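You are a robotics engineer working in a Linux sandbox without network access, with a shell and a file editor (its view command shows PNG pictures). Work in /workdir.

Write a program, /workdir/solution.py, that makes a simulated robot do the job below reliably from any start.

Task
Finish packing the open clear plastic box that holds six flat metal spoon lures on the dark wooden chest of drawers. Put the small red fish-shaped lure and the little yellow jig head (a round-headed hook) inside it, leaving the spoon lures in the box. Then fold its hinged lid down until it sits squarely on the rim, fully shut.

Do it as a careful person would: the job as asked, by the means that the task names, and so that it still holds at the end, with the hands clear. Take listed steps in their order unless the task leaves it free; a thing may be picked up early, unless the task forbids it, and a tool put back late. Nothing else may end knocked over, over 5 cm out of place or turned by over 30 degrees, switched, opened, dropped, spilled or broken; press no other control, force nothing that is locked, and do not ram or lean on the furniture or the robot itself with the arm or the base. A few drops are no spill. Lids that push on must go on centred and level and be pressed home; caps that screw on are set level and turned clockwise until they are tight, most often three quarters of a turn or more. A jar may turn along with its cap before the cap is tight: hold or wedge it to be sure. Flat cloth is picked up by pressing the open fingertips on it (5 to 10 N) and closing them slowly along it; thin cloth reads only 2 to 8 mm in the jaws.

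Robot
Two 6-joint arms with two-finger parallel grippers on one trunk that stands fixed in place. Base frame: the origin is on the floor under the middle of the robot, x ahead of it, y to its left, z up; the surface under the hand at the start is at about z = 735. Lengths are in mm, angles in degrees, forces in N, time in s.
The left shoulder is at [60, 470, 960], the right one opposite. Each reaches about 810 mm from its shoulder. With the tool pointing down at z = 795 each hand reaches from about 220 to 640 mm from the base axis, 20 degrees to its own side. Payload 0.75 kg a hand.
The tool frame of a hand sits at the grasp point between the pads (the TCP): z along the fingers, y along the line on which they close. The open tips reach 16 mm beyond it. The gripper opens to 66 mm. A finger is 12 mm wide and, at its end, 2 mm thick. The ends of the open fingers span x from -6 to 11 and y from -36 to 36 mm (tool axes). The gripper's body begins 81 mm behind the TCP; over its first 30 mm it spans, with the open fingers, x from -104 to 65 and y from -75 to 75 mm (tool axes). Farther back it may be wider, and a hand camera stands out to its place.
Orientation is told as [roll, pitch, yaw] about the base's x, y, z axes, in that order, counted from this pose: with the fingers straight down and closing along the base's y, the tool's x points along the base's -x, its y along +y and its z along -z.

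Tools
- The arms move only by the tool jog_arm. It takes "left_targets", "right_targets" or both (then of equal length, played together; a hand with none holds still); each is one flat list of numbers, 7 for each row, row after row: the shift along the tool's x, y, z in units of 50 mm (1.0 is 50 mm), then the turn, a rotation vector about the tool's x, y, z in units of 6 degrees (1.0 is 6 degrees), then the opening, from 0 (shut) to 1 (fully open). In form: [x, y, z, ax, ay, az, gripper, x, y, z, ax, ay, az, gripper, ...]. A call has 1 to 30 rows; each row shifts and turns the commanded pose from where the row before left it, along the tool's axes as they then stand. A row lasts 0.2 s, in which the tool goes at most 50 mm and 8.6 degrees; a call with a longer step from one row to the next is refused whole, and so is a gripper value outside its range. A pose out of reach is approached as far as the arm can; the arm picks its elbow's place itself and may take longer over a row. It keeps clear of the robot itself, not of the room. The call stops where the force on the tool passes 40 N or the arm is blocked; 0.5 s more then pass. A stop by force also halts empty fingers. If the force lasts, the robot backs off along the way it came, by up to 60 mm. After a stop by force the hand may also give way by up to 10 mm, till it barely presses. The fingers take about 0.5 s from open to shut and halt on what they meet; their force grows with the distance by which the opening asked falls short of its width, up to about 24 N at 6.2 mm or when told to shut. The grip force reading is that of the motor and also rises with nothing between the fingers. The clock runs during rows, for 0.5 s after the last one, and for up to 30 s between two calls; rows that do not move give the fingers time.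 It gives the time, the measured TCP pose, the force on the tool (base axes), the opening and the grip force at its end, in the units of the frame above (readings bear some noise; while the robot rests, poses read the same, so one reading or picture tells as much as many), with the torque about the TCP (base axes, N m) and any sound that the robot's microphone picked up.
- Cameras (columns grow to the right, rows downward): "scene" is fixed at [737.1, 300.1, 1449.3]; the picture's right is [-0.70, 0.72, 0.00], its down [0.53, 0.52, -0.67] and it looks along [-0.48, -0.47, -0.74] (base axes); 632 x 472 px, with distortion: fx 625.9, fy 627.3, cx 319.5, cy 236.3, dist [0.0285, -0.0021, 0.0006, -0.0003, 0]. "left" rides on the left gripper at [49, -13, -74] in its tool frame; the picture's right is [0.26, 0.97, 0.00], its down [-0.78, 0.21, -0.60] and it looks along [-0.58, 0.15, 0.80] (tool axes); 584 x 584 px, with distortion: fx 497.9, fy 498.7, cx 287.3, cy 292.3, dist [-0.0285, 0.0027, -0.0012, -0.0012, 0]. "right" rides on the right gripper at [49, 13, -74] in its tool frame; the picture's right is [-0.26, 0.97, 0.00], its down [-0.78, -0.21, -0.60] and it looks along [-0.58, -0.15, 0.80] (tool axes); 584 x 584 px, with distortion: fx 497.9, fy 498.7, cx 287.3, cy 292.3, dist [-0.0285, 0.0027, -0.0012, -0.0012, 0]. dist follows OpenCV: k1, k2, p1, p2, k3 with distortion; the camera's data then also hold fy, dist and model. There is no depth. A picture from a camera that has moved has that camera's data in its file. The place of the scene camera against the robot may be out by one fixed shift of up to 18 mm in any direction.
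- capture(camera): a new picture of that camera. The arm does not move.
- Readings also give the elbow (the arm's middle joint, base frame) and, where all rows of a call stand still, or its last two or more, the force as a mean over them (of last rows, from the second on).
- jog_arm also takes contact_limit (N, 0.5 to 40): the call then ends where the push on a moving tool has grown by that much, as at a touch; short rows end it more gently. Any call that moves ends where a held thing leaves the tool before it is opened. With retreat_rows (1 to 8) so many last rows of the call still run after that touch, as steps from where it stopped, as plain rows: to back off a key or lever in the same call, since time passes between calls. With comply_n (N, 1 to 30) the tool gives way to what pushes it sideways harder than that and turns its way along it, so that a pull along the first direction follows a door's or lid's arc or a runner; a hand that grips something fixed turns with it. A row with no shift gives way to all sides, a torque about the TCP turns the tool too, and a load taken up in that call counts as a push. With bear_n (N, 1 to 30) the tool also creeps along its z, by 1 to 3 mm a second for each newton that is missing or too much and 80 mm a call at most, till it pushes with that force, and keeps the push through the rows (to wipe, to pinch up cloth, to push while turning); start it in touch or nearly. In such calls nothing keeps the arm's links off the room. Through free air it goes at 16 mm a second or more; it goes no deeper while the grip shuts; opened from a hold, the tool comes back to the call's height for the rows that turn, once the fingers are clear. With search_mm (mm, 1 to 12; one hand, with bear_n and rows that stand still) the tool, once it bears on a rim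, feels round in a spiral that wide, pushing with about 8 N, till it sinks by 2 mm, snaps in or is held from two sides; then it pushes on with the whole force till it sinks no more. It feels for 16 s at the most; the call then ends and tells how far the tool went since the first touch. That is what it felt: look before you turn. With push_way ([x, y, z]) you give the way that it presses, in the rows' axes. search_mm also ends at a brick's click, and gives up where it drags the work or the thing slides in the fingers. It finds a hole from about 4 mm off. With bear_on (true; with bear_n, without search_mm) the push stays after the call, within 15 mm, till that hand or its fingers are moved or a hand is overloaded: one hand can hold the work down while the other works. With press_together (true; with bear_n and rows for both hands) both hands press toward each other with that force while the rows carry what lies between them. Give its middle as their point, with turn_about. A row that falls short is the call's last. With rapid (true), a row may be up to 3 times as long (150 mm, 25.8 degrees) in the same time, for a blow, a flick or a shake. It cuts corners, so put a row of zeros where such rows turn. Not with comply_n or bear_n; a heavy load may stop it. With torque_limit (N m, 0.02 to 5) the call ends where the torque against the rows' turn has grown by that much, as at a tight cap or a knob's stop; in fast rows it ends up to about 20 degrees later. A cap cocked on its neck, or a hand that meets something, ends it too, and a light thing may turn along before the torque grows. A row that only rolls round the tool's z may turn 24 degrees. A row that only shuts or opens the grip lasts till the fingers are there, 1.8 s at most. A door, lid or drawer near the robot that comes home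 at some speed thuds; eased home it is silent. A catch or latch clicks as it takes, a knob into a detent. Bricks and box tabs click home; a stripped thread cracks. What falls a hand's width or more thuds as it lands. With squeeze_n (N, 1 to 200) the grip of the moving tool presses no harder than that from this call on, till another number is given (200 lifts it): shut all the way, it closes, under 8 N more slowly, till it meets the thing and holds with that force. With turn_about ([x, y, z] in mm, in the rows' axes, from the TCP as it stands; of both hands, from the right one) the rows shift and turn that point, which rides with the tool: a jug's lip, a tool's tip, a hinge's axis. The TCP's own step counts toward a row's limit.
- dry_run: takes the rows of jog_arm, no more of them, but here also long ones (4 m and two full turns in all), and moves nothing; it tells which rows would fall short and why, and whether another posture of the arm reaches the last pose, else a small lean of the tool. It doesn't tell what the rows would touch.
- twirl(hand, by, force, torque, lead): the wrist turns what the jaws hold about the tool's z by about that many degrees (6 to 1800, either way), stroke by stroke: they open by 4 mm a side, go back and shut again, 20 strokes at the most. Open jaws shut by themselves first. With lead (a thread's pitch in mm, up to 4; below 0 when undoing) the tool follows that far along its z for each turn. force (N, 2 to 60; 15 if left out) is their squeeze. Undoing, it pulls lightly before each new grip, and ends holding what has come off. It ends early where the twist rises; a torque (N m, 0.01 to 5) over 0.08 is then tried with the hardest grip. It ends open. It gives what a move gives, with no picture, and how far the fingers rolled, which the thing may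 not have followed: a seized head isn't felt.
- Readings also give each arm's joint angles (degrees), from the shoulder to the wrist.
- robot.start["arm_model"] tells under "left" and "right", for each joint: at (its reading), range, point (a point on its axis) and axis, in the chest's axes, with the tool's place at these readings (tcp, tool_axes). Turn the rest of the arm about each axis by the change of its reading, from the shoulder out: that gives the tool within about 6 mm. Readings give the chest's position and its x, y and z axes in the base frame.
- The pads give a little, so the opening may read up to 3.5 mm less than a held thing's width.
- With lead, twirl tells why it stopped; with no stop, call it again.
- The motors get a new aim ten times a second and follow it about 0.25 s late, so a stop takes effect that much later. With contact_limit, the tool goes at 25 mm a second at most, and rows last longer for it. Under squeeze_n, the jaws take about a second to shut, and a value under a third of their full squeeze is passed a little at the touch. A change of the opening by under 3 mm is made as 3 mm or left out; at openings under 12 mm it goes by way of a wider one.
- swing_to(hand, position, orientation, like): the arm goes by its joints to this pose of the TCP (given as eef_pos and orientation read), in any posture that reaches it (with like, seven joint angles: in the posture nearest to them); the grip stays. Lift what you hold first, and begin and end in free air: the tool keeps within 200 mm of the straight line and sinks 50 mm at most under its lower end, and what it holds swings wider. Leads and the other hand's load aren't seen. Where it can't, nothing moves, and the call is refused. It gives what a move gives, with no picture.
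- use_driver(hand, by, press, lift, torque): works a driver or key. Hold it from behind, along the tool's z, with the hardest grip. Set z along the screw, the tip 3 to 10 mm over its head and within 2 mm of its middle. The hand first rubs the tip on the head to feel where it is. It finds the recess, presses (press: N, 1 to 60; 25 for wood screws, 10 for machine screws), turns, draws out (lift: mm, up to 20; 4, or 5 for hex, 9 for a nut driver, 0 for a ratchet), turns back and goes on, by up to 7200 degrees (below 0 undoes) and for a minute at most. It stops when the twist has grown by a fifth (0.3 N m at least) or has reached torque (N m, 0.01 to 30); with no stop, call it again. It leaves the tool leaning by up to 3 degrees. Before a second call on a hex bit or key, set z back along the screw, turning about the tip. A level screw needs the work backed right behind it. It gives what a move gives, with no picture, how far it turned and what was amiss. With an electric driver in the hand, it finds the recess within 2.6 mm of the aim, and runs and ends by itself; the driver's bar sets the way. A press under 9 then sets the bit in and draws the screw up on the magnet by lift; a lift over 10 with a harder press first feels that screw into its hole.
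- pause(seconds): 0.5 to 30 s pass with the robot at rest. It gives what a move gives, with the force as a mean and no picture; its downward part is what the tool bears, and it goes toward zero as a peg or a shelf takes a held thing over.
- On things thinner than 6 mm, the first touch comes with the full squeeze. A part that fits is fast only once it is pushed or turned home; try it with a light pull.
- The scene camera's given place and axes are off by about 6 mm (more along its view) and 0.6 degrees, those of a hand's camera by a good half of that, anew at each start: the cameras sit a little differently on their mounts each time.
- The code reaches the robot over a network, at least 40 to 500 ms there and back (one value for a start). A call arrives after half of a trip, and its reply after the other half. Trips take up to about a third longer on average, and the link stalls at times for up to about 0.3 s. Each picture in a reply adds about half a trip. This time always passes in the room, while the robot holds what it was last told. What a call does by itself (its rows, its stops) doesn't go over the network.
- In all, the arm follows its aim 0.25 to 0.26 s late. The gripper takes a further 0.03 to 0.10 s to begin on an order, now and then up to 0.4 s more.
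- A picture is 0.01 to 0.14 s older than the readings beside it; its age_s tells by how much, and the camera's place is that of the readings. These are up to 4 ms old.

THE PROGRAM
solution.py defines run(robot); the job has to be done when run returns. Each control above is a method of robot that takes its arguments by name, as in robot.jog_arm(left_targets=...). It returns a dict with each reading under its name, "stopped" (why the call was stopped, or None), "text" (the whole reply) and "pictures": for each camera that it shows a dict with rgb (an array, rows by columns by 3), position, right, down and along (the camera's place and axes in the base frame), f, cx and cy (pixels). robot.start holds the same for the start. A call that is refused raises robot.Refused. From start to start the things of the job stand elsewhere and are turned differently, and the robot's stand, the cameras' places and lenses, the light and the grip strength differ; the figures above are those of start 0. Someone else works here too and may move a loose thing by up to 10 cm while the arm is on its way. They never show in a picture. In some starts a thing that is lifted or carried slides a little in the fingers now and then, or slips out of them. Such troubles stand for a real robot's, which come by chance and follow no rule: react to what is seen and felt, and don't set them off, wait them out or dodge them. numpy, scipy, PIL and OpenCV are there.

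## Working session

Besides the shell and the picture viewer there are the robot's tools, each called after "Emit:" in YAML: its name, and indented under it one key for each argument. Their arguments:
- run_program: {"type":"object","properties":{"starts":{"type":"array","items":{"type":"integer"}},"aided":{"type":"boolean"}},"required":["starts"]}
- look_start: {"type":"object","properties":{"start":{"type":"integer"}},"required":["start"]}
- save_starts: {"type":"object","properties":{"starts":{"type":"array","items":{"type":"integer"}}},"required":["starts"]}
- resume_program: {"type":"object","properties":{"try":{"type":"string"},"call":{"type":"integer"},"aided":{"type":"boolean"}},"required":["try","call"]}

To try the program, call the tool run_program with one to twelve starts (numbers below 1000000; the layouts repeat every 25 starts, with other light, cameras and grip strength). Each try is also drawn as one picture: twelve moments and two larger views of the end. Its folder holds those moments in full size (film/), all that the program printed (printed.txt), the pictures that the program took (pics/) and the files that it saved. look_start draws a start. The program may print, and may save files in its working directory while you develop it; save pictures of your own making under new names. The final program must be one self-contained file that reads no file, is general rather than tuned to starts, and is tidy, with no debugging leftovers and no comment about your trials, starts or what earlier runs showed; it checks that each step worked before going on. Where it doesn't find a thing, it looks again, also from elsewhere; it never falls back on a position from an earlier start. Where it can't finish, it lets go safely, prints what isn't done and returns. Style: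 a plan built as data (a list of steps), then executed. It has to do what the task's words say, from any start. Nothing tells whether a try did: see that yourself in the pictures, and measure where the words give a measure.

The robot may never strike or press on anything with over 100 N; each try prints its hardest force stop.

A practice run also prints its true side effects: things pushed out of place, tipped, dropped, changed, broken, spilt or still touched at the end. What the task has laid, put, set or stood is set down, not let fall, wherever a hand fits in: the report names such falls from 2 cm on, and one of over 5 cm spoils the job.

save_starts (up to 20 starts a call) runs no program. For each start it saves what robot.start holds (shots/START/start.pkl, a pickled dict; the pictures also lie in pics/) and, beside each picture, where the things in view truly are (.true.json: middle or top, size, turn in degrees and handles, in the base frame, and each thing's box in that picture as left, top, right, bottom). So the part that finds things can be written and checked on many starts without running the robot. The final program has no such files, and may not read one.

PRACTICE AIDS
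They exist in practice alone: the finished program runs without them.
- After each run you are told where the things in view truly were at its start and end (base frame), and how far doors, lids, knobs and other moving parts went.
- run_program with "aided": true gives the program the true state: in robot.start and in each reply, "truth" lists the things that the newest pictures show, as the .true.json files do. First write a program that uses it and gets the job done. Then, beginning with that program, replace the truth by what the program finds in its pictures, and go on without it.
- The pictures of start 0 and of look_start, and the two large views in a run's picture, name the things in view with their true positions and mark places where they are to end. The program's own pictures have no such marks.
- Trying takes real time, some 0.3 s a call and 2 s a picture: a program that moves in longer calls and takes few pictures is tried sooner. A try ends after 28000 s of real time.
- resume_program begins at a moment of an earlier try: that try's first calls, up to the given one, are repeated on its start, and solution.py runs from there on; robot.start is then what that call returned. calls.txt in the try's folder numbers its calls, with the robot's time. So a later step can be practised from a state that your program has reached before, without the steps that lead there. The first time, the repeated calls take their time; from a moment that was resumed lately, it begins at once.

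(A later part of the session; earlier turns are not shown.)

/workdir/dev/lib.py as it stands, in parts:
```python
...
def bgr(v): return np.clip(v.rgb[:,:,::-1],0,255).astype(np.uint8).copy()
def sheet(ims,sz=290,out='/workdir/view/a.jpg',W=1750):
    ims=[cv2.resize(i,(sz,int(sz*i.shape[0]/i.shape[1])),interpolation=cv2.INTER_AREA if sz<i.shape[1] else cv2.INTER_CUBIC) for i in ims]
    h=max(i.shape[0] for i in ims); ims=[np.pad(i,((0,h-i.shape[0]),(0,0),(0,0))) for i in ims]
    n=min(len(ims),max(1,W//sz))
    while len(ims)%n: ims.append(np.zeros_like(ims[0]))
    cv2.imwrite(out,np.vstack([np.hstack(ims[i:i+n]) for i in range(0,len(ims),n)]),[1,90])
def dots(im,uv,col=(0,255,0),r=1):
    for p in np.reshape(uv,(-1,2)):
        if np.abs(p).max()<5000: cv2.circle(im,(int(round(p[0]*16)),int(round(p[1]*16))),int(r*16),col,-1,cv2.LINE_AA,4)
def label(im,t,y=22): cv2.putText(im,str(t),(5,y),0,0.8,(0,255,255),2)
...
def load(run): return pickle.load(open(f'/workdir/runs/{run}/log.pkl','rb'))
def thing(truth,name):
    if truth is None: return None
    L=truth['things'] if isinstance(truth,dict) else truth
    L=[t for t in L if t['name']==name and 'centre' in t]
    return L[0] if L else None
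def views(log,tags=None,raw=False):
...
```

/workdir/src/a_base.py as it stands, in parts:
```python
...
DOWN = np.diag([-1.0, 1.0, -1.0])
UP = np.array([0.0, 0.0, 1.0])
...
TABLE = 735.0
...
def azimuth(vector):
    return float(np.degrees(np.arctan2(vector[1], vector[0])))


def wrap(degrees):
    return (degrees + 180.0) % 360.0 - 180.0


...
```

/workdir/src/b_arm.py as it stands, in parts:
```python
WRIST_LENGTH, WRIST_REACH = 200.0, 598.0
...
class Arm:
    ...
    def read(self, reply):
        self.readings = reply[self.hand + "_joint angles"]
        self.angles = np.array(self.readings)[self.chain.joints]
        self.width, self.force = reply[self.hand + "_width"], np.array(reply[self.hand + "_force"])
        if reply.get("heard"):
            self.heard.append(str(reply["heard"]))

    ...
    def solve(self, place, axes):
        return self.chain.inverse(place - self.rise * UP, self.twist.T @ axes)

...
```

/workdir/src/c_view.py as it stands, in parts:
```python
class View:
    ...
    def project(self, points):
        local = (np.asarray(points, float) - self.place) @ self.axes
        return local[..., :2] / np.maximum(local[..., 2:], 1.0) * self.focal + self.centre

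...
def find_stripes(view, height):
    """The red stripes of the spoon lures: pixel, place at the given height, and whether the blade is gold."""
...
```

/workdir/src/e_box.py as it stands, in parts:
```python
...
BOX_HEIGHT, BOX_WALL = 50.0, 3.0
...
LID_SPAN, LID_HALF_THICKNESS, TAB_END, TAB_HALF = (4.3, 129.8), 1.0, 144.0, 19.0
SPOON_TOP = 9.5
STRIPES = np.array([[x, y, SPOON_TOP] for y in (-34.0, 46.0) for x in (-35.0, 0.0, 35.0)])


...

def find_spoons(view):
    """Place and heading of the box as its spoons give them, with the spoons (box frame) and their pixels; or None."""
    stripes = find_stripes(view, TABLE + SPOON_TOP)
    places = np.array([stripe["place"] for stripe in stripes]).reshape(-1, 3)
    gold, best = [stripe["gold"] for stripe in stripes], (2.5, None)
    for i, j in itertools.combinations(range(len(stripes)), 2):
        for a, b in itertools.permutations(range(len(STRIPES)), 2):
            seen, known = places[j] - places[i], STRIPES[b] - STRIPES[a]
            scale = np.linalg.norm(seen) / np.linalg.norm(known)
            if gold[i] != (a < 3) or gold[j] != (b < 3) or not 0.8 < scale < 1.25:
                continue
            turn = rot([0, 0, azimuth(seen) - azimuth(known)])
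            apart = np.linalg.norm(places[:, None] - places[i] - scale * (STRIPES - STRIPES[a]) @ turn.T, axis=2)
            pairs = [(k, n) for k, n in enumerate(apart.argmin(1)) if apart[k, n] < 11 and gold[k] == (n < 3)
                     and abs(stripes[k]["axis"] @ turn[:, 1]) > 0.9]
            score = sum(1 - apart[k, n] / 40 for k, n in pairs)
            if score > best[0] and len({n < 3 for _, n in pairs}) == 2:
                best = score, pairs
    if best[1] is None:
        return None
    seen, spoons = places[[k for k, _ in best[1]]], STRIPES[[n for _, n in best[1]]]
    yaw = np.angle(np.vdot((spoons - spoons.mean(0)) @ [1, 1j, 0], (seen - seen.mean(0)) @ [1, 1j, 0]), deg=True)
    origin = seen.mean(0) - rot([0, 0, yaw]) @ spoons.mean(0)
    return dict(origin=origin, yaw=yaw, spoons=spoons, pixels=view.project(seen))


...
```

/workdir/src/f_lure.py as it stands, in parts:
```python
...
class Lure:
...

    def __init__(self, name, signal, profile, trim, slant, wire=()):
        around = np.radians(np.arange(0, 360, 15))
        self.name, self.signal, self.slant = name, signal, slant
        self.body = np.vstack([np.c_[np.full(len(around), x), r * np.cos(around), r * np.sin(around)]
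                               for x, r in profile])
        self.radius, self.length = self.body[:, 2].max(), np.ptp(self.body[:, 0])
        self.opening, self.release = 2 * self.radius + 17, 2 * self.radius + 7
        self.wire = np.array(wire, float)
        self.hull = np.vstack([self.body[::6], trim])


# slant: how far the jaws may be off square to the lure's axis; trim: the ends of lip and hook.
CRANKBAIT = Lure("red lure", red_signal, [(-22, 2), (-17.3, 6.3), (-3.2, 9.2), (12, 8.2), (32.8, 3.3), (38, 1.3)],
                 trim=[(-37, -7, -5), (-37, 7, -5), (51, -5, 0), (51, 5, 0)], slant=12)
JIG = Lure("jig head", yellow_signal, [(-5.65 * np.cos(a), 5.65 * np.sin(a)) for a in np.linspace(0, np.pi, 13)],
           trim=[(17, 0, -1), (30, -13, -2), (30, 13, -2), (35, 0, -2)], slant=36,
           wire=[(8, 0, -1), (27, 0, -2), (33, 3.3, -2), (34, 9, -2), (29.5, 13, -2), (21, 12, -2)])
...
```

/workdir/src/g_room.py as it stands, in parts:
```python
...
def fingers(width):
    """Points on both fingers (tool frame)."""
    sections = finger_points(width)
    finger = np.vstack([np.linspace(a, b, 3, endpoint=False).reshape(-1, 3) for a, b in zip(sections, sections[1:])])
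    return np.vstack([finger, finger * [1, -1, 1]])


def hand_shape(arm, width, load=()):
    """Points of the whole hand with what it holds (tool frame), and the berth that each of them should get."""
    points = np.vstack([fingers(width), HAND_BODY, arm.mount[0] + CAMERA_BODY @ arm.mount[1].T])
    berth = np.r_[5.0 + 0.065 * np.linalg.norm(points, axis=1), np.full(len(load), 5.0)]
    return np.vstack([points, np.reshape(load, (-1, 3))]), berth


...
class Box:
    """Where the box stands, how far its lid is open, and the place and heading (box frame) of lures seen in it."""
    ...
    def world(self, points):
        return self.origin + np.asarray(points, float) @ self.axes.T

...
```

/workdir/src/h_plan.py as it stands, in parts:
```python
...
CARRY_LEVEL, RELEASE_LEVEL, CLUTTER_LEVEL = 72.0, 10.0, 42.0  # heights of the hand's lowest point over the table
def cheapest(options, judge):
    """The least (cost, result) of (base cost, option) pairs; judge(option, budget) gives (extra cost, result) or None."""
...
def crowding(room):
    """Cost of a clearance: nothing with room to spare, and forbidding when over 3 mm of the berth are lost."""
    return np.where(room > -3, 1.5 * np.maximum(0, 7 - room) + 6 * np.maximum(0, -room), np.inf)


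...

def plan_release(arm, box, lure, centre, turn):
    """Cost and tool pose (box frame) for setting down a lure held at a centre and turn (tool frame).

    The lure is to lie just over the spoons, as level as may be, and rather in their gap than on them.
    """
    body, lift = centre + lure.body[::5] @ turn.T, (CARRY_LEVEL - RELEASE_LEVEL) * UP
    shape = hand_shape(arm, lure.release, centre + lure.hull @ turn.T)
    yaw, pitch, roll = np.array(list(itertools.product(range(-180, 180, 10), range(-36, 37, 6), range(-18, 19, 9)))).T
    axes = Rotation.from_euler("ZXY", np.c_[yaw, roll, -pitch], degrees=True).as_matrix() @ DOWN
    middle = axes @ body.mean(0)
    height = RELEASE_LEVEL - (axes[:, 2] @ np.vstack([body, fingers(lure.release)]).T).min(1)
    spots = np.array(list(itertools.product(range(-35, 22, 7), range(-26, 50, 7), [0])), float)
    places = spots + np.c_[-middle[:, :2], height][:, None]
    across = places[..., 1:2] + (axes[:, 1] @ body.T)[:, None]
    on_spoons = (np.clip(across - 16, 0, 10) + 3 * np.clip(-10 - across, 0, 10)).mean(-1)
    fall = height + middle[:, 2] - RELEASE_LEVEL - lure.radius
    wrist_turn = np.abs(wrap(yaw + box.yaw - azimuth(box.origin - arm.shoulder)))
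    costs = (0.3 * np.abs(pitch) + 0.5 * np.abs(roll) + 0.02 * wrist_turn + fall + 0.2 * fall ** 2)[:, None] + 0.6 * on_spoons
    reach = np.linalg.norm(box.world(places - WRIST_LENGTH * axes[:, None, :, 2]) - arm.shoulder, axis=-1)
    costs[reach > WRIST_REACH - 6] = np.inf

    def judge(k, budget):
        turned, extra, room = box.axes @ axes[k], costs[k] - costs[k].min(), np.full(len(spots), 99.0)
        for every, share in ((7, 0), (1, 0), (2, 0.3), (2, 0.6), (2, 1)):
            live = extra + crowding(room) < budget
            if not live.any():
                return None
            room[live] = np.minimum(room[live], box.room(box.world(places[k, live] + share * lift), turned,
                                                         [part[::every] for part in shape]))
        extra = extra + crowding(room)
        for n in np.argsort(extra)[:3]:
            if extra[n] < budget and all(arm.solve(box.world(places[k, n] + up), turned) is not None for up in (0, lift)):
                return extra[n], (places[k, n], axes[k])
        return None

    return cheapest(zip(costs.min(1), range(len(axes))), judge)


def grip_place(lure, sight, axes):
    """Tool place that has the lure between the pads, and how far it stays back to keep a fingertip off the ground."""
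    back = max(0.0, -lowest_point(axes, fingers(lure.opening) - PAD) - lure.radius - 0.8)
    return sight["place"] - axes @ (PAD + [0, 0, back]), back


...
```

View /workdir/view/a.jpg

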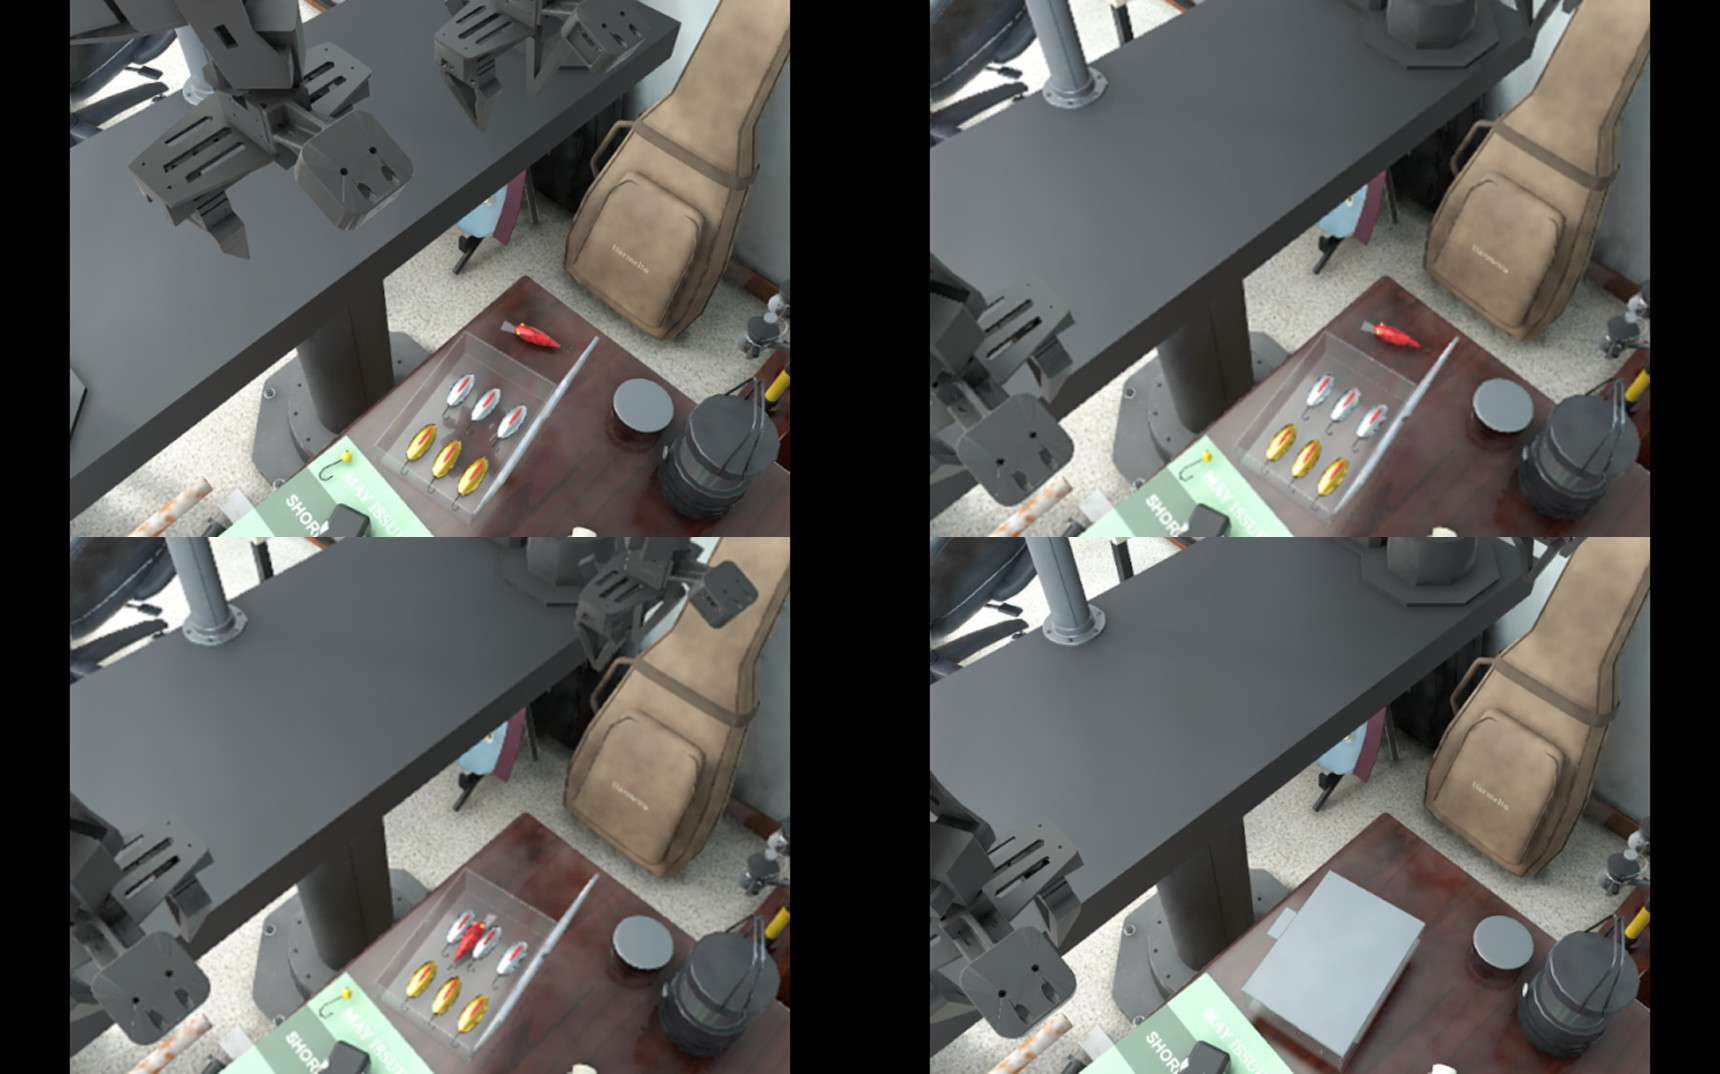

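```bash
cd /workdir; cat > solution.py <<'EOF'
def run(robot):
    robot.pause(seconds=3)
EOF
head -30 runs/009_start1/calls.txt | cut -c1-150
```

```text
1 0.8 s swing_to
2 4.3 s jog_arm
3 5.9 s jog_arm
4 6.0 s capture
5 7.7 s jog_arm
6 7.8 s capture
7 11.0 s jog_arm
8 11.8 s swing_to
9 15.2 s jog_arm
10 16.9 s jog_arm
11 17.0 s capture
12 18.7 s jog_arm
13 18.8 s capture
14 22.0 s jog_arm
15 22.1 s capture
16 25.0 s jog_arm
17 25.1 s capture
18 28.1 s jog_arm
19 31.8 s jog_arm
20 31.9 s capture
21 32.2 s capture
22 34.5 s jog_arm
23 34.6 s capture
24 39.5 s jog_arm
25 39.6 s capture
26 41.3 s jog_arm
27 41.4 s capture
28 43.3 s jog_arm
29 44.3 s jog_arm
30 45.9 s jog_arm
```

Emit:
resume_program:
  try: "009_start1"
  call: 20

```text
start 1: the program ran to its end; ended at 36 s after 1 calls; force stops 0; side effects: none; picture: runs/010_start1/film.png
truly, at the start (base frame, mm): red crankbait middle [361.0, 60.0, 744.0], turned 19.0 degrees; clear lure box top [385.0, -90.0, 738.0], turned -80.0 degrees; yellow jig head middle [313.0, -225.0, 744.0], turned -109.0 degrees; clear lure box lid middle [461.0, -77.0, 853.0], turned to 100.0 degrees (shut 0.0, open 110.0); silver spoon lure middle [343.0, -57.0, 741.0], turned -79.0 degrees; silver spoon lure middle [378.0, -50.0, 741.0], turned -81.0 degrees; clear lure box middle [385.0, -90.0, 760.0], turned -80.0 degrees; silver spoon lure middle [413.0, -44.0, 741.0], turned -83.0 degrees; split shot tin lid middle [510.0, 65.0, 761.0], turned 0.0 degrees; line counter middle [380.0, -270.0, 754.0], turned 20.0 degrees; gold spoon lure middle [358.0, -136.0, 741.0], turned -80.0 degrees; gold spoon lure middle [392.0, -129.0, 741.0], turned -77.0 degrees; camping lantern power button middle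 [561.0, 23.0, 791.0], slid to -0.0 (shut 0.0, open 3.0); split shot tin middle [510.0, 65.0, 750.0], turned 0.0 degrees; gold spoon lure middle [426.0, -123.0, 741.0], turned -81.0 degrees; fishing magazine middle [370.0, -305.0, 737.0], turned -3.0 degrees
truly, at the end (base frame, mm): red crankbait middle [361.0, 60.0, 744.0], turned 19.0 degrees; clear lure box top [385.0, -90.0, 738.0], turned -80.0 degrees; yellow jig head middle [313.0, -225.0, 744.0], turned -109.0 degrees; clear lure box lid middle [461.0, -77.0, 853.0], turned to 100.0 degrees (shut 0.0, open 110.0); silver spoon lure middle [343.0, -57.0, 741.0], turned -79.0 degrees; clear lure box middle [385.0, -90.0, 760.0], turned -80.0 degrees; silver spoon lure middle [378.0, -50.0, 741.0], turned -81.0 degrees; gold spoon lure middle [358.0, -136.0, 741.0], turned -80.0 degrees; silver spoon lure middle [413.0, -44.0, 741.0], turned -83.0 degrees; gold spoon lure middle [392.0, -129.0, 741.0], turned -77.0 degrees; gold spoon lure middle [426.0, -123.0, 741.0], turned -81.0 degrees; line counter middle [380.0, -270.0, 754.0], turned 20.0 degrees; fishing magazine middle [370.0, -305.0, 737.0], turned -3.0 degrees; yellow cap middle [351.0, -512.0, 774.0], turned -62.0 degrees; lip balm middle [423.0, -344.0, 747.0], turned -114.0 degrees; split shot tin lid middle [510.0, 65.0, 761.0], turned 0.0 degrees
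truly, parts that move: clear lure box lid turns from 0 (shut) to 110 (open) degrees: 100 at the start, 100 to 100 on the way, 100 at the end; camping lantern power button slides from 0 (shut) to 3 (open) mm: -0 at the start, -0 to -0 on the way, -0 at the end
```

Emit:
resume_program:
  try: "009_start1"
  call: 63

```text
start 1: the program ran to its end; ended at 107 s after 1 calls; force stops 0; side effects: rig cabinet item is still touched; picture: runs/011_start1/film.png
truly, at the start (base frame, mm): red crankbait middle [361.0, 60.0, 744.0], turned 19.0 degrees; clear lure box top [385.0, -90.0, 738.0], turned -80.0 degrees; yellow jig head middle [313.0, -225.0, 744.0], turned -109.0 degrees; clear lure box lid middle [461.0, -77.0, 853.0], turned to 100.0 degrees (shut 0.0, open 110.0); silver spoon lure middle [343.0, -57.0, 741.0], turned -79.0 degrees; silver spoon lure middle [378.0, -50.0, 741.0], turned -81.0 degrees; clear lure box middle [385.0, -90.0, 760.0], turned -80.0 degrees; silver spoon lure middle [413.0, -44.0, 741.0], turned -83.0 degrees; split shot tin lid middle [510.0, 65.0, 761.0], turned 0.0 degrees; line counter middle [380.0, -270.0, 754.0], turned 20.0 degrees; gold spoon lure middle [358.0, -136.0, 741.0], turned -80.0 degrees; gold spoon lure middle [392.0, -129.0, 741.0], turned -77.0 degrees; camping lantern power button middle [561.0, 23.0, 791.0], slid to -0.0 (shut 0.0, open 3.0); split shot tin middle [510.0, 65.0, 750.0], turned 0.0 degrees; gold spoon lure middle [426.0, -123.0, 741.0], turned -81.0 degrees; fishing magazine middle [370.0, -305.0, 737.0], turned -3.0 degrees
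truly, at the end (base frame, mm): red crankbait middle [366.0, -65.0, 749.0], turned -81.0 degrees; clear lure box top [385.0, -90.0, 738.0], turned -80.0 degrees; yellow jig head middle [414.0, -87.0, 813.0], turned 7.0 degrees; clear lure box lid middle [461.0, -77.0, 853.0], turned to 100.0 degrees (shut 0.0, open 110.0); clear lure box middle [385.0, -90.0, 760.0], turned -80.0 degrees; gold spoon lure middle [392.0, -129.0, 741.0], turned -77.0 degrees; gold spoon lure middle [426.0, -123.0, 741.0], turned -81.0 degrees; silver spoon lure middle [379.0, -50.0, 741.0], turned -81.0 degrees; silver spoon lure middle [413.0, -44.0, 741.0], turned -83.0 degrees; gold spoon lure middle [358.0, -136.0, 741.0], turned -80.0 degrees; silver spoon lure middle [343.0, -57.0, 741.0], turned -79.0 degrees; line counter middle [380.0, -270.0, 754.0], turned 20.0 degrees; split shot tin lid middle [510.0, 65.0, 761.0], turned 0.0 degrees; camping lantern power button middle [561.0, 23.0, 791.0], slid to -0.0 (shut 0.0, open 3.0); split shot tin middle [510.0, 65.0, 750.0], turned 0.0 degrees; fishing magazine middle [370.0, -305.0, 737.0], turned -3.0 degrees
truly, parts that move: clear lure box lid turns from 0 (shut) to 110 (open) degrees: 100 at the start, 100 to 100 on the way, 100 at the end; camping lantern power button slides from 0 (shut) to 3 (open) mm: -0 at the start, -0 to -0 on the way, -0 at the end; top chest drawer slides from 0 (shut) to 285 (open) mm: 0 at the start, 0 to 0 on the way, 0 at the end
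```

Emit:
resume_program:
  try: "009_start1"
  call: 35

```text
start 1: the program ran to its end; ended at 61 s after 1 calls; force stops 0; side effects: tray crank is still touched; tray crank does not stay where it was left; picture: runs/012_start1/film.png
truly, at the start (base frame, mm): red crankbait middle [361.0, 60.0, 744.0], turned 19.0 degrees; clear lure box top [385.0, -90.0, 738.0], turned -80.0 degrees; yellow jig head middle [313.0, -225.0, 744.0], turned -109.0 degrees; clear lure box lid middle [461.0, -77.0, 853.0], turned to 100.0 degrees (shut 0.0, open 110.0); silver spoon lure middle [343.0, -57.0, 741.0], turned -79.0 degrees; silver spoon lure middle [378.0, -50.0, 741.0], turned -81.0 degrees; clear lure box middle [385.0, -90.0, 760.0], turned -80.0 degrees; silver spoon lure middle [413.0, -44.0, 741.0], turned -83.0 degrees; split shot tin lid middle [510.0, 65.0, 761.0], turned 0.0 degrees; line counter middle [380.0, -270.0, 754.0], turned 20.0 degrees; gold spoon lure middle [358.0, -136.0, 741.0], turned -80.0 degrees; gold spoon lure middle [392.0, -129.0, 741.0], turned -77.0 degrees; camping lantern power button middle [561.0, 23.0, 791.0], slid to -0.0 (shut 0.0, open 3.0); split shot tin middle [510.0, 65.0, 750.0], turned 0.0 degrees; gold spoon lure middle [426.0, -123.0, 741.0], turned -81.0 degrees; fishing magazine middle [370.0, -305.0, 737.0], turned -3.0 degrees
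truly, at the end (base frame, mm): red crankbait middle [372.0, -63.0, 815.0], turned -82.0 degrees; clear lure box top [385.0, -90.0, 738.0], turned -80.0 degrees; yellow jig head middle [313.0, -225.0, 744.0], turned -109.0 degrees; clear lure box lid middle [461.0, -77.0, 853.0], turned to 100.0 degrees (shut 0.0, open 110.0); clear lure box middle [385.0, -90.0, 760.0], turned -80.0 degrees; silver spoon lure middle [378.0, -50.0, 741.0], turned -81.0 degrees; silver spoon lure middle [343.0, -57.0, 741.0], turned -79.0 degrees; silver spoon lure middle [413.0, -44.0, 741.0], turned -83.0 degrees; gold spoon lure middle [392.0, -129.0, 741.0], turned -77.0 degrees; gold spoon lure middle [358.0, -136.0, 741.0], turned -80.0 degrees; gold spoon lure middle [426.0, -123.0, 741.0], turned -81.0 degrees; split shot tin lid middle [510.0, 65.0, 761.0], turned 0.0 degrees; split shot tin middle [510.0, 65.0, 750.0], turned 0.0 degrees; camping lantern power button middle [561.0, 23.0, 791.0], slid to -0.0 (shut 0.0, open 3.0); line counter middle [380.0, -270.0, 754.0], turned 20.0 degrees; camping lantern middle [600.0, 45.0, 836.0], turned -60.0 degrees
truly, parts that move: clear lure box lid turns from 0 (shut) to 110 (open) degrees: 100 at the start, 100 to 100 on the way, 100 at the end; camping lantern power button slides from 0 (shut) to 3 (open) mm: -0 at the start, -0 to -0 on the way, -0 at the end
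```

```bash
cd /workdir; python - <<'EOF'
exec(open('/workdir/dev/lib.py').read())
for r in range(4):
    log=load(f'009_start{r}')
    for name in ('red crankbait','yellow jig head'):
        last=None
        for i,e in enumerate(log):
            t=thing(e['r'].get('truth'),name)
            if t and t!=last:
                if 'put' in e.get('stack',[]) and t['centre'][2]<770 or 'check_packed' in e.get('stack',[]) or i==0 or 'fold_lid' in e.get('stack',[]): print(r,i,'/'.join(e.get('stack',[])),t)
                last=t
EOF
```

```text
0 0  {'name': 'red crankbait', 'centre': [444.0, 38.0, 744.0], 'size': [60.0, 18.0, 18.0], 'yaw': -15.0, 'tilt': 0, 'foot_top_z': [735.0, 753.0]}
0 39 put {'name': 'red crankbait', 'centre': [500.0, -55.0, 764.0], 'size': [60.0, 18.0, 18.0], 'yaw': -69.0, 'tilt': 19, 'foot_top_z': [752.0, 775.0]}
0 40 put {'name': 'red crankbait', 'centre': [500.0, -56.0, 764.0], 'size': [60.0, 18.0, 18.0], 'yaw': -69.0, 'tilt': 19, 'foot_top_z': [753.0, 776.0]}
0 41 put {'name': 'red crankbait', 'centre': [501.0, -59.0, 759.0], 'size': [60.0, 18.0, 18.0], 'yaw': -69.0, 'tilt': 19, 'foot_top_z': [747.0, 771.0]}
0 42 put {'name': 'red crankbait', 'centre': [500.0, -58.0, 757.0], 'size': [60.0, 18.0, 18.0], 'yaw': -69.0, 'tilt': 19, 'foot_top_z': [745.0, 769.0]}
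0 43 put {'name': 'red crankbait', 'centre': [500.0, -58.0, 749.0], 'size': [60.0, 18.0, 18.0], 'yaw': -71.0, 'tilt': 19, 'foot_top_z': [737.0, 760.0]}
0 0  {'name': 'yellow jig head', 'centre': [414.0, -236.0, 744.0], 'size': [43.0, 22.0, 14.0], 'yaw': -132.0, 'tilt': 2, 'foot_top_z': [736.0, 752.0]}
0 68 put {'name': 'yellow jig head', 'centre': [469.0, -81.0, 756.0], 'size': [43.0, 22.0, 14.0], 'yaw': 21.0, 'tilt': 3, 'foot_top_z': [748.0, 764.0]}
0 69 put {'name': 'yellow jig head', 'centre': [469.0, -82.0, 755.0], 'size': [43.0, 22.0, 14.0], 'yaw': 21.0, 'tilt': 3, 'foot_top_z': [747.0, 763.0]}
0 70 put {'name': 'yellow jig head', 'centre': [471.0, -80.0, 757.0], 'size': [43.0, 22.0, 14.0], 'yaw': 21.0, 'tilt': 3, 'foot_top_z': [749.0, 765.0]}
0 71 put {'name': 'yellow jig head', 'centre': [470.0, -80.0, 747.0], 'size': [43.0, 22.0, 14.0], 'yaw': 21.0, 'tilt': 3, 'foot_top_z': [739.0, 755.0]}
0 72 put {'name': 'yellow jig head', 'centre': [473.0, -82.0, 745.0], 'size': [43.0, 22.0, 14.0], 'yaw': 18.0, 'tilt': 22, 'foot_top_z': [735.0, 756.0]}
1 0  {'name': 'red crankbait', 'centre': [361.0, 60.0, 744.0], 'size': [60.0, 18.0, 18.0], 'yaw': 19.0, 'tilt': 0, 'foot_top_z': [735.0, 753.0]}
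1 38 put {'name': 'red crankbait', 'centre': [372.0, -64.0, 765.0], 'size': [60.0, 18.0, 18.0], 'yaw': -81.0, 'tilt': 13, 'foot_top_z': [752.0, 779.0]}
1 39 put {'name': 'red crankbait', 'centre': [372.0, -63.0, 755.0], 'size': [60.0, 18.0, 18.0], 'yaw': -81.0, 'tilt': 13, 'foot_top_z': [742.0, 769.0]}
1 40 put {'name': 'red crankbait', 'centre': [367.0, -67.0, 750.0], 'size': [60.0, 18.0, 18.0], 'yaw': -82.0, 'tilt': 34, 'foot_top_z': [737.0, 763.0]}
1 41 put/withdraw {'name': 'red crankbait', 'centre': [366.0, -67.0, 749.0], 'size': [60.0, 18.0, 18.0], 'yaw': -81.0, 'tilt': 31, 'foot_top_z': [737.0, 762.0]}
1 64 put/move {'name': 'red crankbait', 'centre': [375.0, -67.0, 749.0], 'size': [60.0, 18.0, 18.0], 'yaw': -79.0, 'tilt': 31, 'foot_top_z': [737.0, 762.0]}
1 66 put {'name': 'red crankbait', 'centre': [376.0, -66.0, 749.0], 'size': [60.0, 18.0, 18.0], 'yaw': -79.0, 'tilt': 31, 'foot_top_z': [737.0, 762.0]}
1 68 put {'name': 'red crankbait', 'centre': [376.0, -66.0, 749.0], 'size': [60.0, 18.0, 18.0], 'yaw': -79.0, 'tilt': 30, 'foot_top_z': [737.0, 762.0]}
1 0  {'name': 'yellow jig head', 'centre': [313.0, -225.0, 744.0], 'size': [43.0, 22.0, 14.0], 'yaw': -109.0, 'tilt': 2, 'foot_top_z': [736.0, 752.0]}
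1 67 put {'name': 'yellow jig head', 'centre': [441.0, -79.0, 766.0], 'size': [43.0, 22.0, 14.0], 'yaw': -6.0, 'tilt': 66, 'foot_top_z': [744.0, 789.0]}
1 68 put {'name': 'yellow jig head', 'centre': [441.0, -81.0, 758.0], 'size': [43.0, 22.0, 14.0], 'yaw': -5.0, 'tilt': 65, 'foot_top_z': [735.0, 781.0]}
1 69 put {'name': 'yellow jig head', 'centre': [441.0, -82.0, 758.0], 'size': [43.0, 22.0, 14.0], 'yaw': -9.0, 'tilt': 64, 'foot_top_z': [736.0, 780.0]}
1 70 put/withdraw {'name': 'yellow jig head', 'centre': [441.0, -82.0, 758.0], 'size': [43.0, 22.0, 14.0], 'yaw': -12.0, 'tilt': 65, 'foot_top_z': [736.0, 781.0]}
2 0  {'name': 'red crankbait', 'centre': [444.0, 76.0, 744.0], 'size': [60.0, 18.0, 18.0], 'yaw': -44.0, 'tilt': 0, 'foot_top_z': [735.0, 753.0]}
2 49 put {'name': 'red crankbait', 'centre': [504.0, -65.0, 760.0], 'size': [60.0, 18.0, 18.0], 'yaw': -69.0, 'tilt': 23, 'foot_top_z': [744.0, 776.0]}
2 50 put {'name': 'red crankbait', 'centre': [505.0, -64.0, 758.0], 'size': [60.0, 18.0, 18.0], 'yaw': -69.0, 'tilt': 23, 'foot_top_z': [743.0, 774.0]}
2 51 put {'name': 'red crankbait', 'centre': [504.0, -66.0, 749.0], 'size': [60.0, 18.0, 18.0], 'yaw': -67.0, 'tilt': 25, 'foot_top_z': [737.0, 761.0]}
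2 0  {'name': 'yellow jig head', 'centre': [408.0, -345.0, 744.0], 'size': [43.0, 22.0, 14.0], 'yaw': 49.0, 'tilt': 2, 'foot_top_z': [736.0, 752.0]}
2 74 put {'name': 'yellow jig head', 'centre': [453.0, -101.0, 754.0], 'size': [43.0, 22.0, 14.0], 'yaw': -163.0, 'tilt': 4, 'foot_top_z': [745.0, 762.0]}
2 75 put {'name': 'yellow jig head', 'centre': [453.0, -100.0, 754.0], 'size': [43.0, 22.0, 14.0], 'yaw': -163.0, 'tilt': 4, 'foot_top_z': [745.0, 762.0]}
2 76 put {'name': 'yellow jig head', 'centre': [454.0, -100.0, 754.0], 'size': [43.0, 22.0, 14.0], 'yaw': -163.0, 'tilt': 5, 'foot_top_z': [745.0, 762.0]}
2 77 put {'name': 'yellow jig head', 'centre': [455.0, -99.0, 746.0], 'size': [43.0, 22.0, 14.0], 'yaw': -163.0, 'tilt': 5, 'foot_top_z': [737.0, 755.0]}
2 78 put {'name': 'yellow jig head', 'centre': [456.0, -100.0, 743.0], 'size': [43.0, 22.0, 14.0], 'yaw': -164.0, 'tilt': 2, 'foot_top_z': [735.0, 751.0]}
3 0  {'name': 'red crankbait', 'centre': [404.0, 53.0, 744.0], 'size': [60.0, 18.0, 18.0], 'yaw': 5.0, 'tilt': 0, 'foot_top_z': [735.0, 753.0]}
3 39 put {'name': 'red crankbait', 'centre': [383.0, -68.0, 761.0], 'size': [60.0, 18.0, 18.0], 'yaw': -69.0, 'tilt': 15, 'foot_top_z': [748.0, 774.0]}
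3 40 put {'name': 'red crankbait', 'centre': [384.0, -69.0, 755.0], 'size': [60.0, 18.0, 18.0], 'yaw': -69.0, 'tilt': 15, 'foot_top_z': [742.0, 768.0]}
3 41 put {'name': 'red crankbait', 'centre': [385.0, -69.0, 755.0], 'size': [60.0, 18.0, 18.0], 'yaw': -68.0, 'tilt': 15, 'foot_top_z': [742.0, 768.0]}
3 42 put {'name': 'red crankbait', 'centre': [386.0, -70.0, 754.0], 'size': [60.0, 18.0, 18.0], 'yaw': -68.0, 'tilt': 15, 'foot_top_z': [743.0, 765.0]}
3 43 put {'name': 'red crankbait', 'centre': [390.0, -71.0, 751.0], 'size': [60.0, 18.0, 18.0], 'yaw': -64.0, 'tilt': 12, 'foot_top_z': [736.0, 765.0]}
3 44 put/withdraw {'name': 'red crankbait', 'centre': [389.0, -71.0, 751.0], 'size': [60.0, 18.0, 18.0], 'yaw': -63.0, 'tilt': 13, 'foot_top_z': [736.0, 765.0]}
3 66 put {'name': 'red crankbait', 'centre': [391.0, -70.0, 751.0], 'size': [60.0, 18.0, 18.0], 'yaw': -62.0, 'tilt': 12, 'foot_top_z': [736.0, 765.0]}
3 0  {'name': 'yellow jig head', 'centre': [313.0, -278.0, 744.0], 'size': [43.0, 22.0, 14.0], 'yaw': -123.0, 'tilt': 2, 'foot_top_z': [736.0, 752.0]}
3 65 put {'name': 'yellow jig head', 'centre': [360.0, -83.0, 753.0], 'size': [43.0, 22.0, 14.0], 'yaw': 21.0, 'tilt': 3, 'foot_top_z': [745.0, 761.0]}
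3 66 put {'name': 'yellow jig head', 'centre': [362.0, -85.0, 744.0], 'size': [43.0, 22.0, 14.0], 'yaw': 20.0, 'tilt': 2, 'foot_top_z': [737.0, 752.0]}
3 67 put {'name': 'yellow jig head', 'centre': [361.0, -85.0, 743.0], 'size': [43.0, 22.0, 14.0], 'yaw': 19.0, 'tilt': 2, 'foot_top_z': [735.0, 751.0]}
```

```bash
cd /workdir; python - <<'EOF'
exec(open('/workdir/dev/lib.py').read())
log=load('009_start3')
T=log[0]['r']['truth']
for t in (T['things'] if isinstance(T,dict) else T):
    if 'spoon' in t['name'] or 'box' in t['name']: print(t)
ims=[]
for r in (0,2,3):
  log=load(f'009_start{r}')
  for i,e,h,v,p,R in views(log,['put','check_shut','view_box']):
    if e['tag']=='view_box' and 'check_packed' not in e['stack']: continue
    im=bgr(v); label(im,f'{r}:{i}')
    b=Box(*e['box'])
    if e['tag']!='check_shut':
        for s in find_stripes(v,TABLE+SPOON_TOP): dots(im,s['pixel'],(0,255,0) if s['gold'] else (255,0,0),4)
        dots(im,v.project(b.world(STRIPES)),(255,0,255),3)
    ims.append(im)
sheet(ims,340)
EOF
```

```text
{'name': 'clear lure box', 'top': [385.0, -90.0, 738.0], 'size': [170.0, 120.0], 'yaw': -80.0}
{'name': 'clear lure box lid', 'centre': [461.0, -77.0, 853.0], 'handles': [[473.0, -75.0, 921.0]], 'moves': 'turns', 'axis': [-0.17, 0.98, 0.0], 'pivot': [449.0, -79.0, 787.0], 'now': 100.0, 'shut_open': [0.0, 110.0]}
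{'name': 'silver spoon lure', 'centre': [343.0, -57.0, 741.0], 'size': [44.0, 19.0, 6.0], 'yaw': -79.0, 'tilt': 0, 'foot_top_z': [738.0, 744.0]}
{'name': 'silver spoon lure', 'centre': [378.0, -50.0, 741.0], 'size': [44.0, 19.0, 6.0], 'yaw': -81.0, 'tilt': 0, 'foot_top_z': [738.0, 744.0]}
{'name': 'clear lure box', 'centre': [385.0, -90.0, 760.0], 'size': [176.0, 126.0, 50.0], 'yaw': -80.0, 'tilt': 0, 'foot_top_z': [735.0, 785.0]}
{'name': 'silver spoon lure', 'centre': [413.0, -44.0, 741.0], 'size': [44.0, 19.0, 6.0], 'yaw': -83.0, 'tilt': 0, 'foot_top_z': [738.0, 744.0]}
{'name': 'gold spoon lure', 'centre': [358.0, -136.0, 741.0], 'size': [44.0, 19.0, 6.0], 'yaw': -80.0, 'tilt': 0, 'foot_top_z': [738.0, 744.0]}
{'name': 'gold spoon lure', 'centre': [392.0, -129.0, 741.0], 'size': [44.0, 19.0, 6.0], 'yaw': -77.0, 'tilt': 0, 'foot_top_z': [738.0, 744.0]}
{'name': 'gold spoon lure', 'centre': [426.0, -123.0, 741.0], 'size': [44.0, 19.0, 6.0], 'yaw': -81.0, 'tilt': 0, 'foot_top_z': [738.0, 744.0]}
```

View /workdir/view/a.jpg

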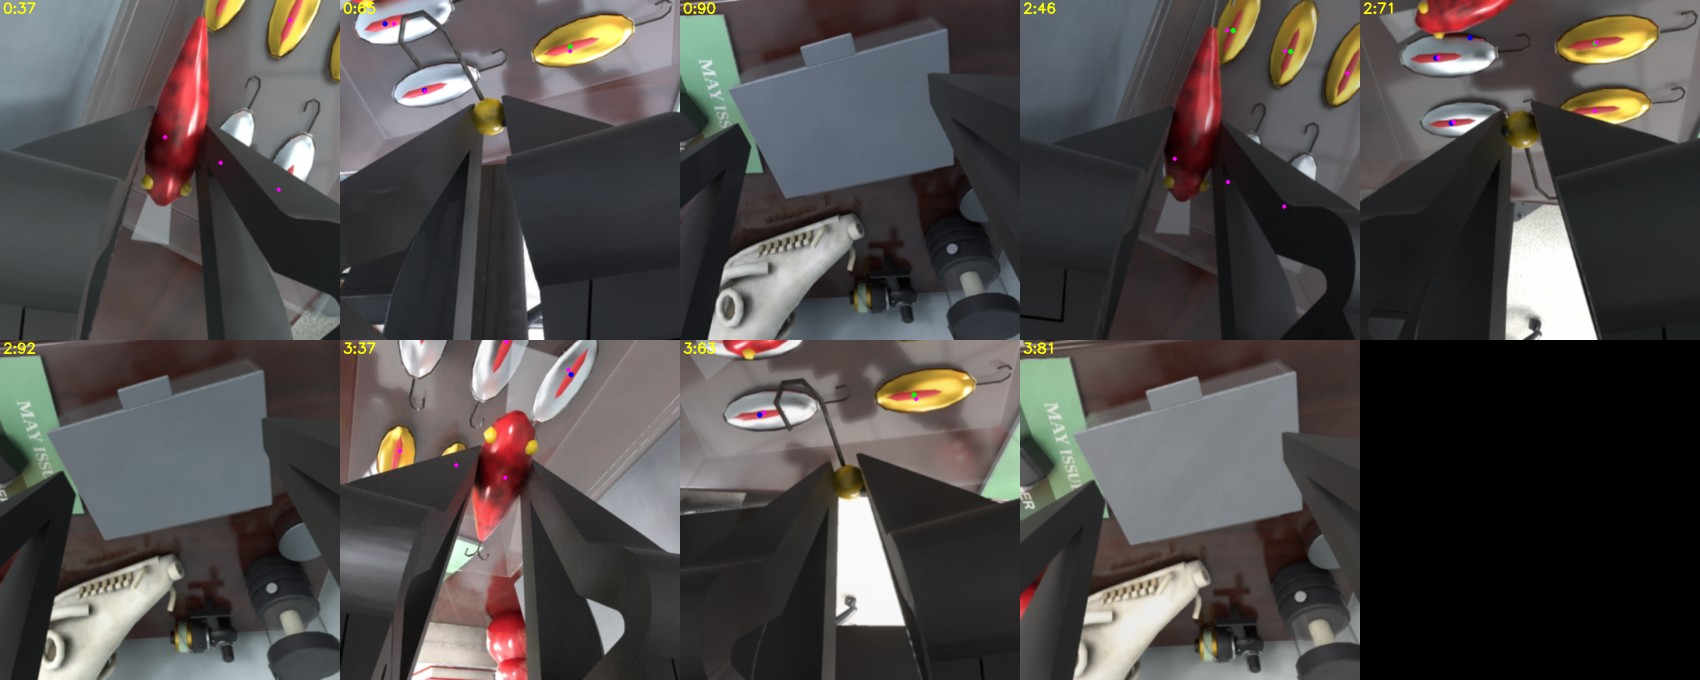

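```bash
cd /workdir; python - <<'EOF'
s=open('src/e_box.py').read()
s=s.replace('''SPOON_TOP = 9.5
STRIPES = np.array([[x, y, SPOON_TOP] for y in (-34.0, 46.0) for x in (-35.0, 0.0, 35.0)])
''','''SPOON_TOP, SPOON_PITCH, SPOON_ROW = 9.5, 35.0, 40.0
STRIPES = np.array([[x * SPOON_PITCH, y * SPOON_ROW + 6, SPOON_TOP] for y in (-1, 1) for x in (-1, 0, 1)])


def spoon_distance(points):
    """Level distance from points (box frame) to the nearest spoon's blade; below zero over a blade."""
    x, y = np.abs(points[..., 0]), np.abs(np.abs(points[..., 1]) - SPOON_ROW)
    return np.hypot(np.minimum(x, np.abs(x - SPOON_PITCH)), np.maximum(y - 12.5, 0)) - 9.5
''')
s=s.replace('''def find_spoons(view):
    """Place and heading of the box as its spoons give them, with the spoons (box frame) and their pixels; or None."""
''','''def find_spoons(view, near=None):
    """Place and heading of the box as its spoons give them, with the spoons (box frame) and their pixels; or None.

    Where the spoons in view fit in more than one way, the place that is closest to near is taken.
    """
''')
s=s.replace('''            score = sum(1 - apart[k, n] / 40 for k, n in pairs)
''','''            score = sum(1 - apart[k, n] / 40 for k, n in pairs)
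            if near is not None:
                score -= min(0.4, np.linalg.norm(places[i] - scale * turn @ STRIPES[a] - near) / 100)
''')
s=s.replace("gold, best = [stripe[\"gold\"] for stripe in stripes], (2.5, None)","gold, best = [stripe[\"gold\"] for stripe in stripes], (2.2, None)")
open('src/e_box.py','w').write(s)

s=open('src/f_lure.py').read()
s=s.replace("def __init__(self, name, signal, profile, trim, slant, wire=()):","def __init__(self, name, signal, profile, trim, keel, slant, wire=()):")
s=s.replace("        self.hull = np.vstack([self.body[::6], trim])\n","        self.hull = np.vstack([self.body[::6], trim])\n        self.keel = np.outer(keel, [1, 0, 0])\n")
s=s.replace("# slant: how far the jaws may be off square to the lure's axis; trim: the ends of lip and hook.","# trim: the ends of lip and hook; keel: where along its axis it rests; slant: how far off square the jaws may be.")
s=s.replace("(51, 5, 0)], slant=12)","(51, 5, 0)], keel=(-14, -3, 8, 19), slant=12)")
s=s.replace("(35, 0, -2)], slant=36","(35, 0, -2)], keel=(-3, 3, 20, 32), slant=36")
open('src/f_lure.py','w').write(s)

s=open('src/h_plan.py').read()
old=s[s.index("def plan_release"):s.index("def grip_place")]
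new='''def plan_release(arm, box, lure, centre, turn):
    """Cost and tool pose (box frame) for setting down a lure held at a centre and turn (tool frame).

    The lure is to lie as level as may be and between the spoons, where it will not roll.
    """
    body, lift = centre + lure.body[::5] @ turn.T, (CARRY_LEVEL - RELEASE_LEVEL) * UP
    shape = hand_shape(arm, lure.release, centre + lure.hull @ turn.T)
    yaw, pitch, roll = np.array(list(itertools.product(range(-180, 180, 10), range(-36, 37, 6), range(-18, 19, 9)))).T
    axes = Rotation.from_euler("ZXY", np.c_[yaw, roll, -pitch], degrees=True).as_matrix() @ DOWN
    middle = axes @ centre
    height = RELEASE_LEVEL - (axes[:, 2] @ np.vstack([body, fingers(lure.release)]).T).min(1)
    spots = np.array(list(itertools.product(np.arange(-8, 5) * SPOON_PITCH / 6, range(-35, 57, 7), [0])))
    places = spots + np.c_[-middle[:, :2], height][:, None]
    keel = spots[:, None] + (lure.keel @ turn.T @ axes.transpose(0, 2, 1))[:, None]
    perch = (np.clip(9 - spoon_distance(keel), 0, 12) + 0.1 * np.maximum(-keel[..., 1], 0)).mean(-1)
    fall = height + middle[:, 2] - RELEASE_LEVEL - lure.radius
    wrist_turn = np.abs(wrap(yaw + box.yaw - azimuth(box.origin - arm.shoulder)))
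    costs = (0.3 * np.abs(pitch) + 0.5 * np.abs(roll) + 0.02 * wrist_turn + fall + 0.1 * fall ** 2)[:, None] + 3 * perch
    reach = np.linalg.norm(box.world(places - WRIST_LENGTH * axes[:, None, :, 2]) - arm.shoulder, axis=-1)
    costs[reach > WRIST_REACH - 6] = np.inf

    def judge(k, budget):
        turned, extra, room = box.axes @ axes[k], costs[k] - costs[k].min(), np.full(len(spots), 99.0)
        for every, share in ((7, 0), (1, 0), (2, 0.3), (2, 0.6), (2, 1)):
            live = extra + crowding(room) < budget
            if not live.any():
                return None
            room[live] = np.minimum(room[live], box.room(box.world(places[k, live] + share * lift), turned,
                                                         [part[::every] for part in shape]))
        extra = extra + crowding(room)
        for n in np.argsort(extra)[:3]:
            ends = box.world(places[k, n] + [-7 * UP, lift])
            if extra[n] < budget and all(arm.solve(end, turned) is not None for end in ends):
                return extra[n], (places[k, n], axes[k])
        return None

    return cheapest(zip(costs.min(1), range(len(axes))), judge)


def last_drop(place, axes, points):
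    """How far points of the tool (at a pose in the box's frame) may sink till they all but touch floor or spoons."""
    points = place + points @ axes.T
    ground = np.interp(spoon_distance(points), [-2, 4], [SPOON_TOP, BOX_WALL])
    return float(np.clip((points[:, 2] - ground).min() - 1, 0, 7))


'''
s=s.replace(old,new)
open('src/h_plan.py','w').write(s)
EOF
cat dev/p1.py
```

```text
exec(open('/workdir/dev/lib.py').read())
import time
class Fake:
    def __init__(s,st): s.start=st
def desc(R):
    y=azimuth(-R[:,0]); z=rot([0,0,-y])@R[:,2]; return 'y%4d p%3d r%3d'%(y,round(np.degrees(np.arcsin(z[0]))),round(np.degrees(np.arcsin(z[1]))))
for s in range(25):
    T=truth(s); job=Job(Fake(start(s))); c=T['clear lure box']['centre']; box=Box([c[0],c[1],735],10,100); out='%2d %d %4d'%(s,c[0],c[1])
    for lure,name,h in ((CRANKBAIT,'red crankbait','left'),(JIG,'yellow jig head','right')):
        arm=job.arms[h]; t=T[name]; sight=dict(place=np.array(t['centre'])+rot([0,0,t['yaw']])@([-8,0,0] if lure is CRANKBAIT else [-14,-4,1]),yaw=t['yaw'])
        t0=time.time(); R=plan_grip(arm,box,lure,sight,(np.zeros((0,3)),np.zeros(0))); t1=time.time()
        if R is None: out+=' NOGRIP'; continue
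        p,back=grip_place(lure,sight,R); turn=R.T@rot([0,0,sight['yaw']]); body=PAD+lure.body@turn.T; r0=box.room(p,R,hand_shape(arm,lure.opening)); arm.load=PAD+lure.hull@turn.T
        P=plan_release(arm,box,lure,PAD,turn)[1]; t2=time.time()
        if P is None: out+=' NOREL'; continue
        arm.angles=raised(arm,p,R,735+88); arm.width=arm.opening=2*lure.radius
        route=plan_route(arm,box,arm.solve(box.world(P[0]+62*UP),box.axes@P[1])); t3=time.time()
        out+=' | %s r%2.0f -> %s %s r%.0f top %d %.1fs'%(desc(R),r0,np.round(P[0]+P[1]@PAD).astype(int),desc(P[1]),box.room(box.world(P[0]),box.axes@P[1],hand_shape(arm,lure.release,arm.load)),max(arm.pose(q)[0][2] for q in route)-735,t3-t0)
        box.packed[lure]=(P[0]+P[1]@PAD)*[1,1,0]+[0,0,15],azimuth(P[1]@turn[:,0])
    print(out)
```

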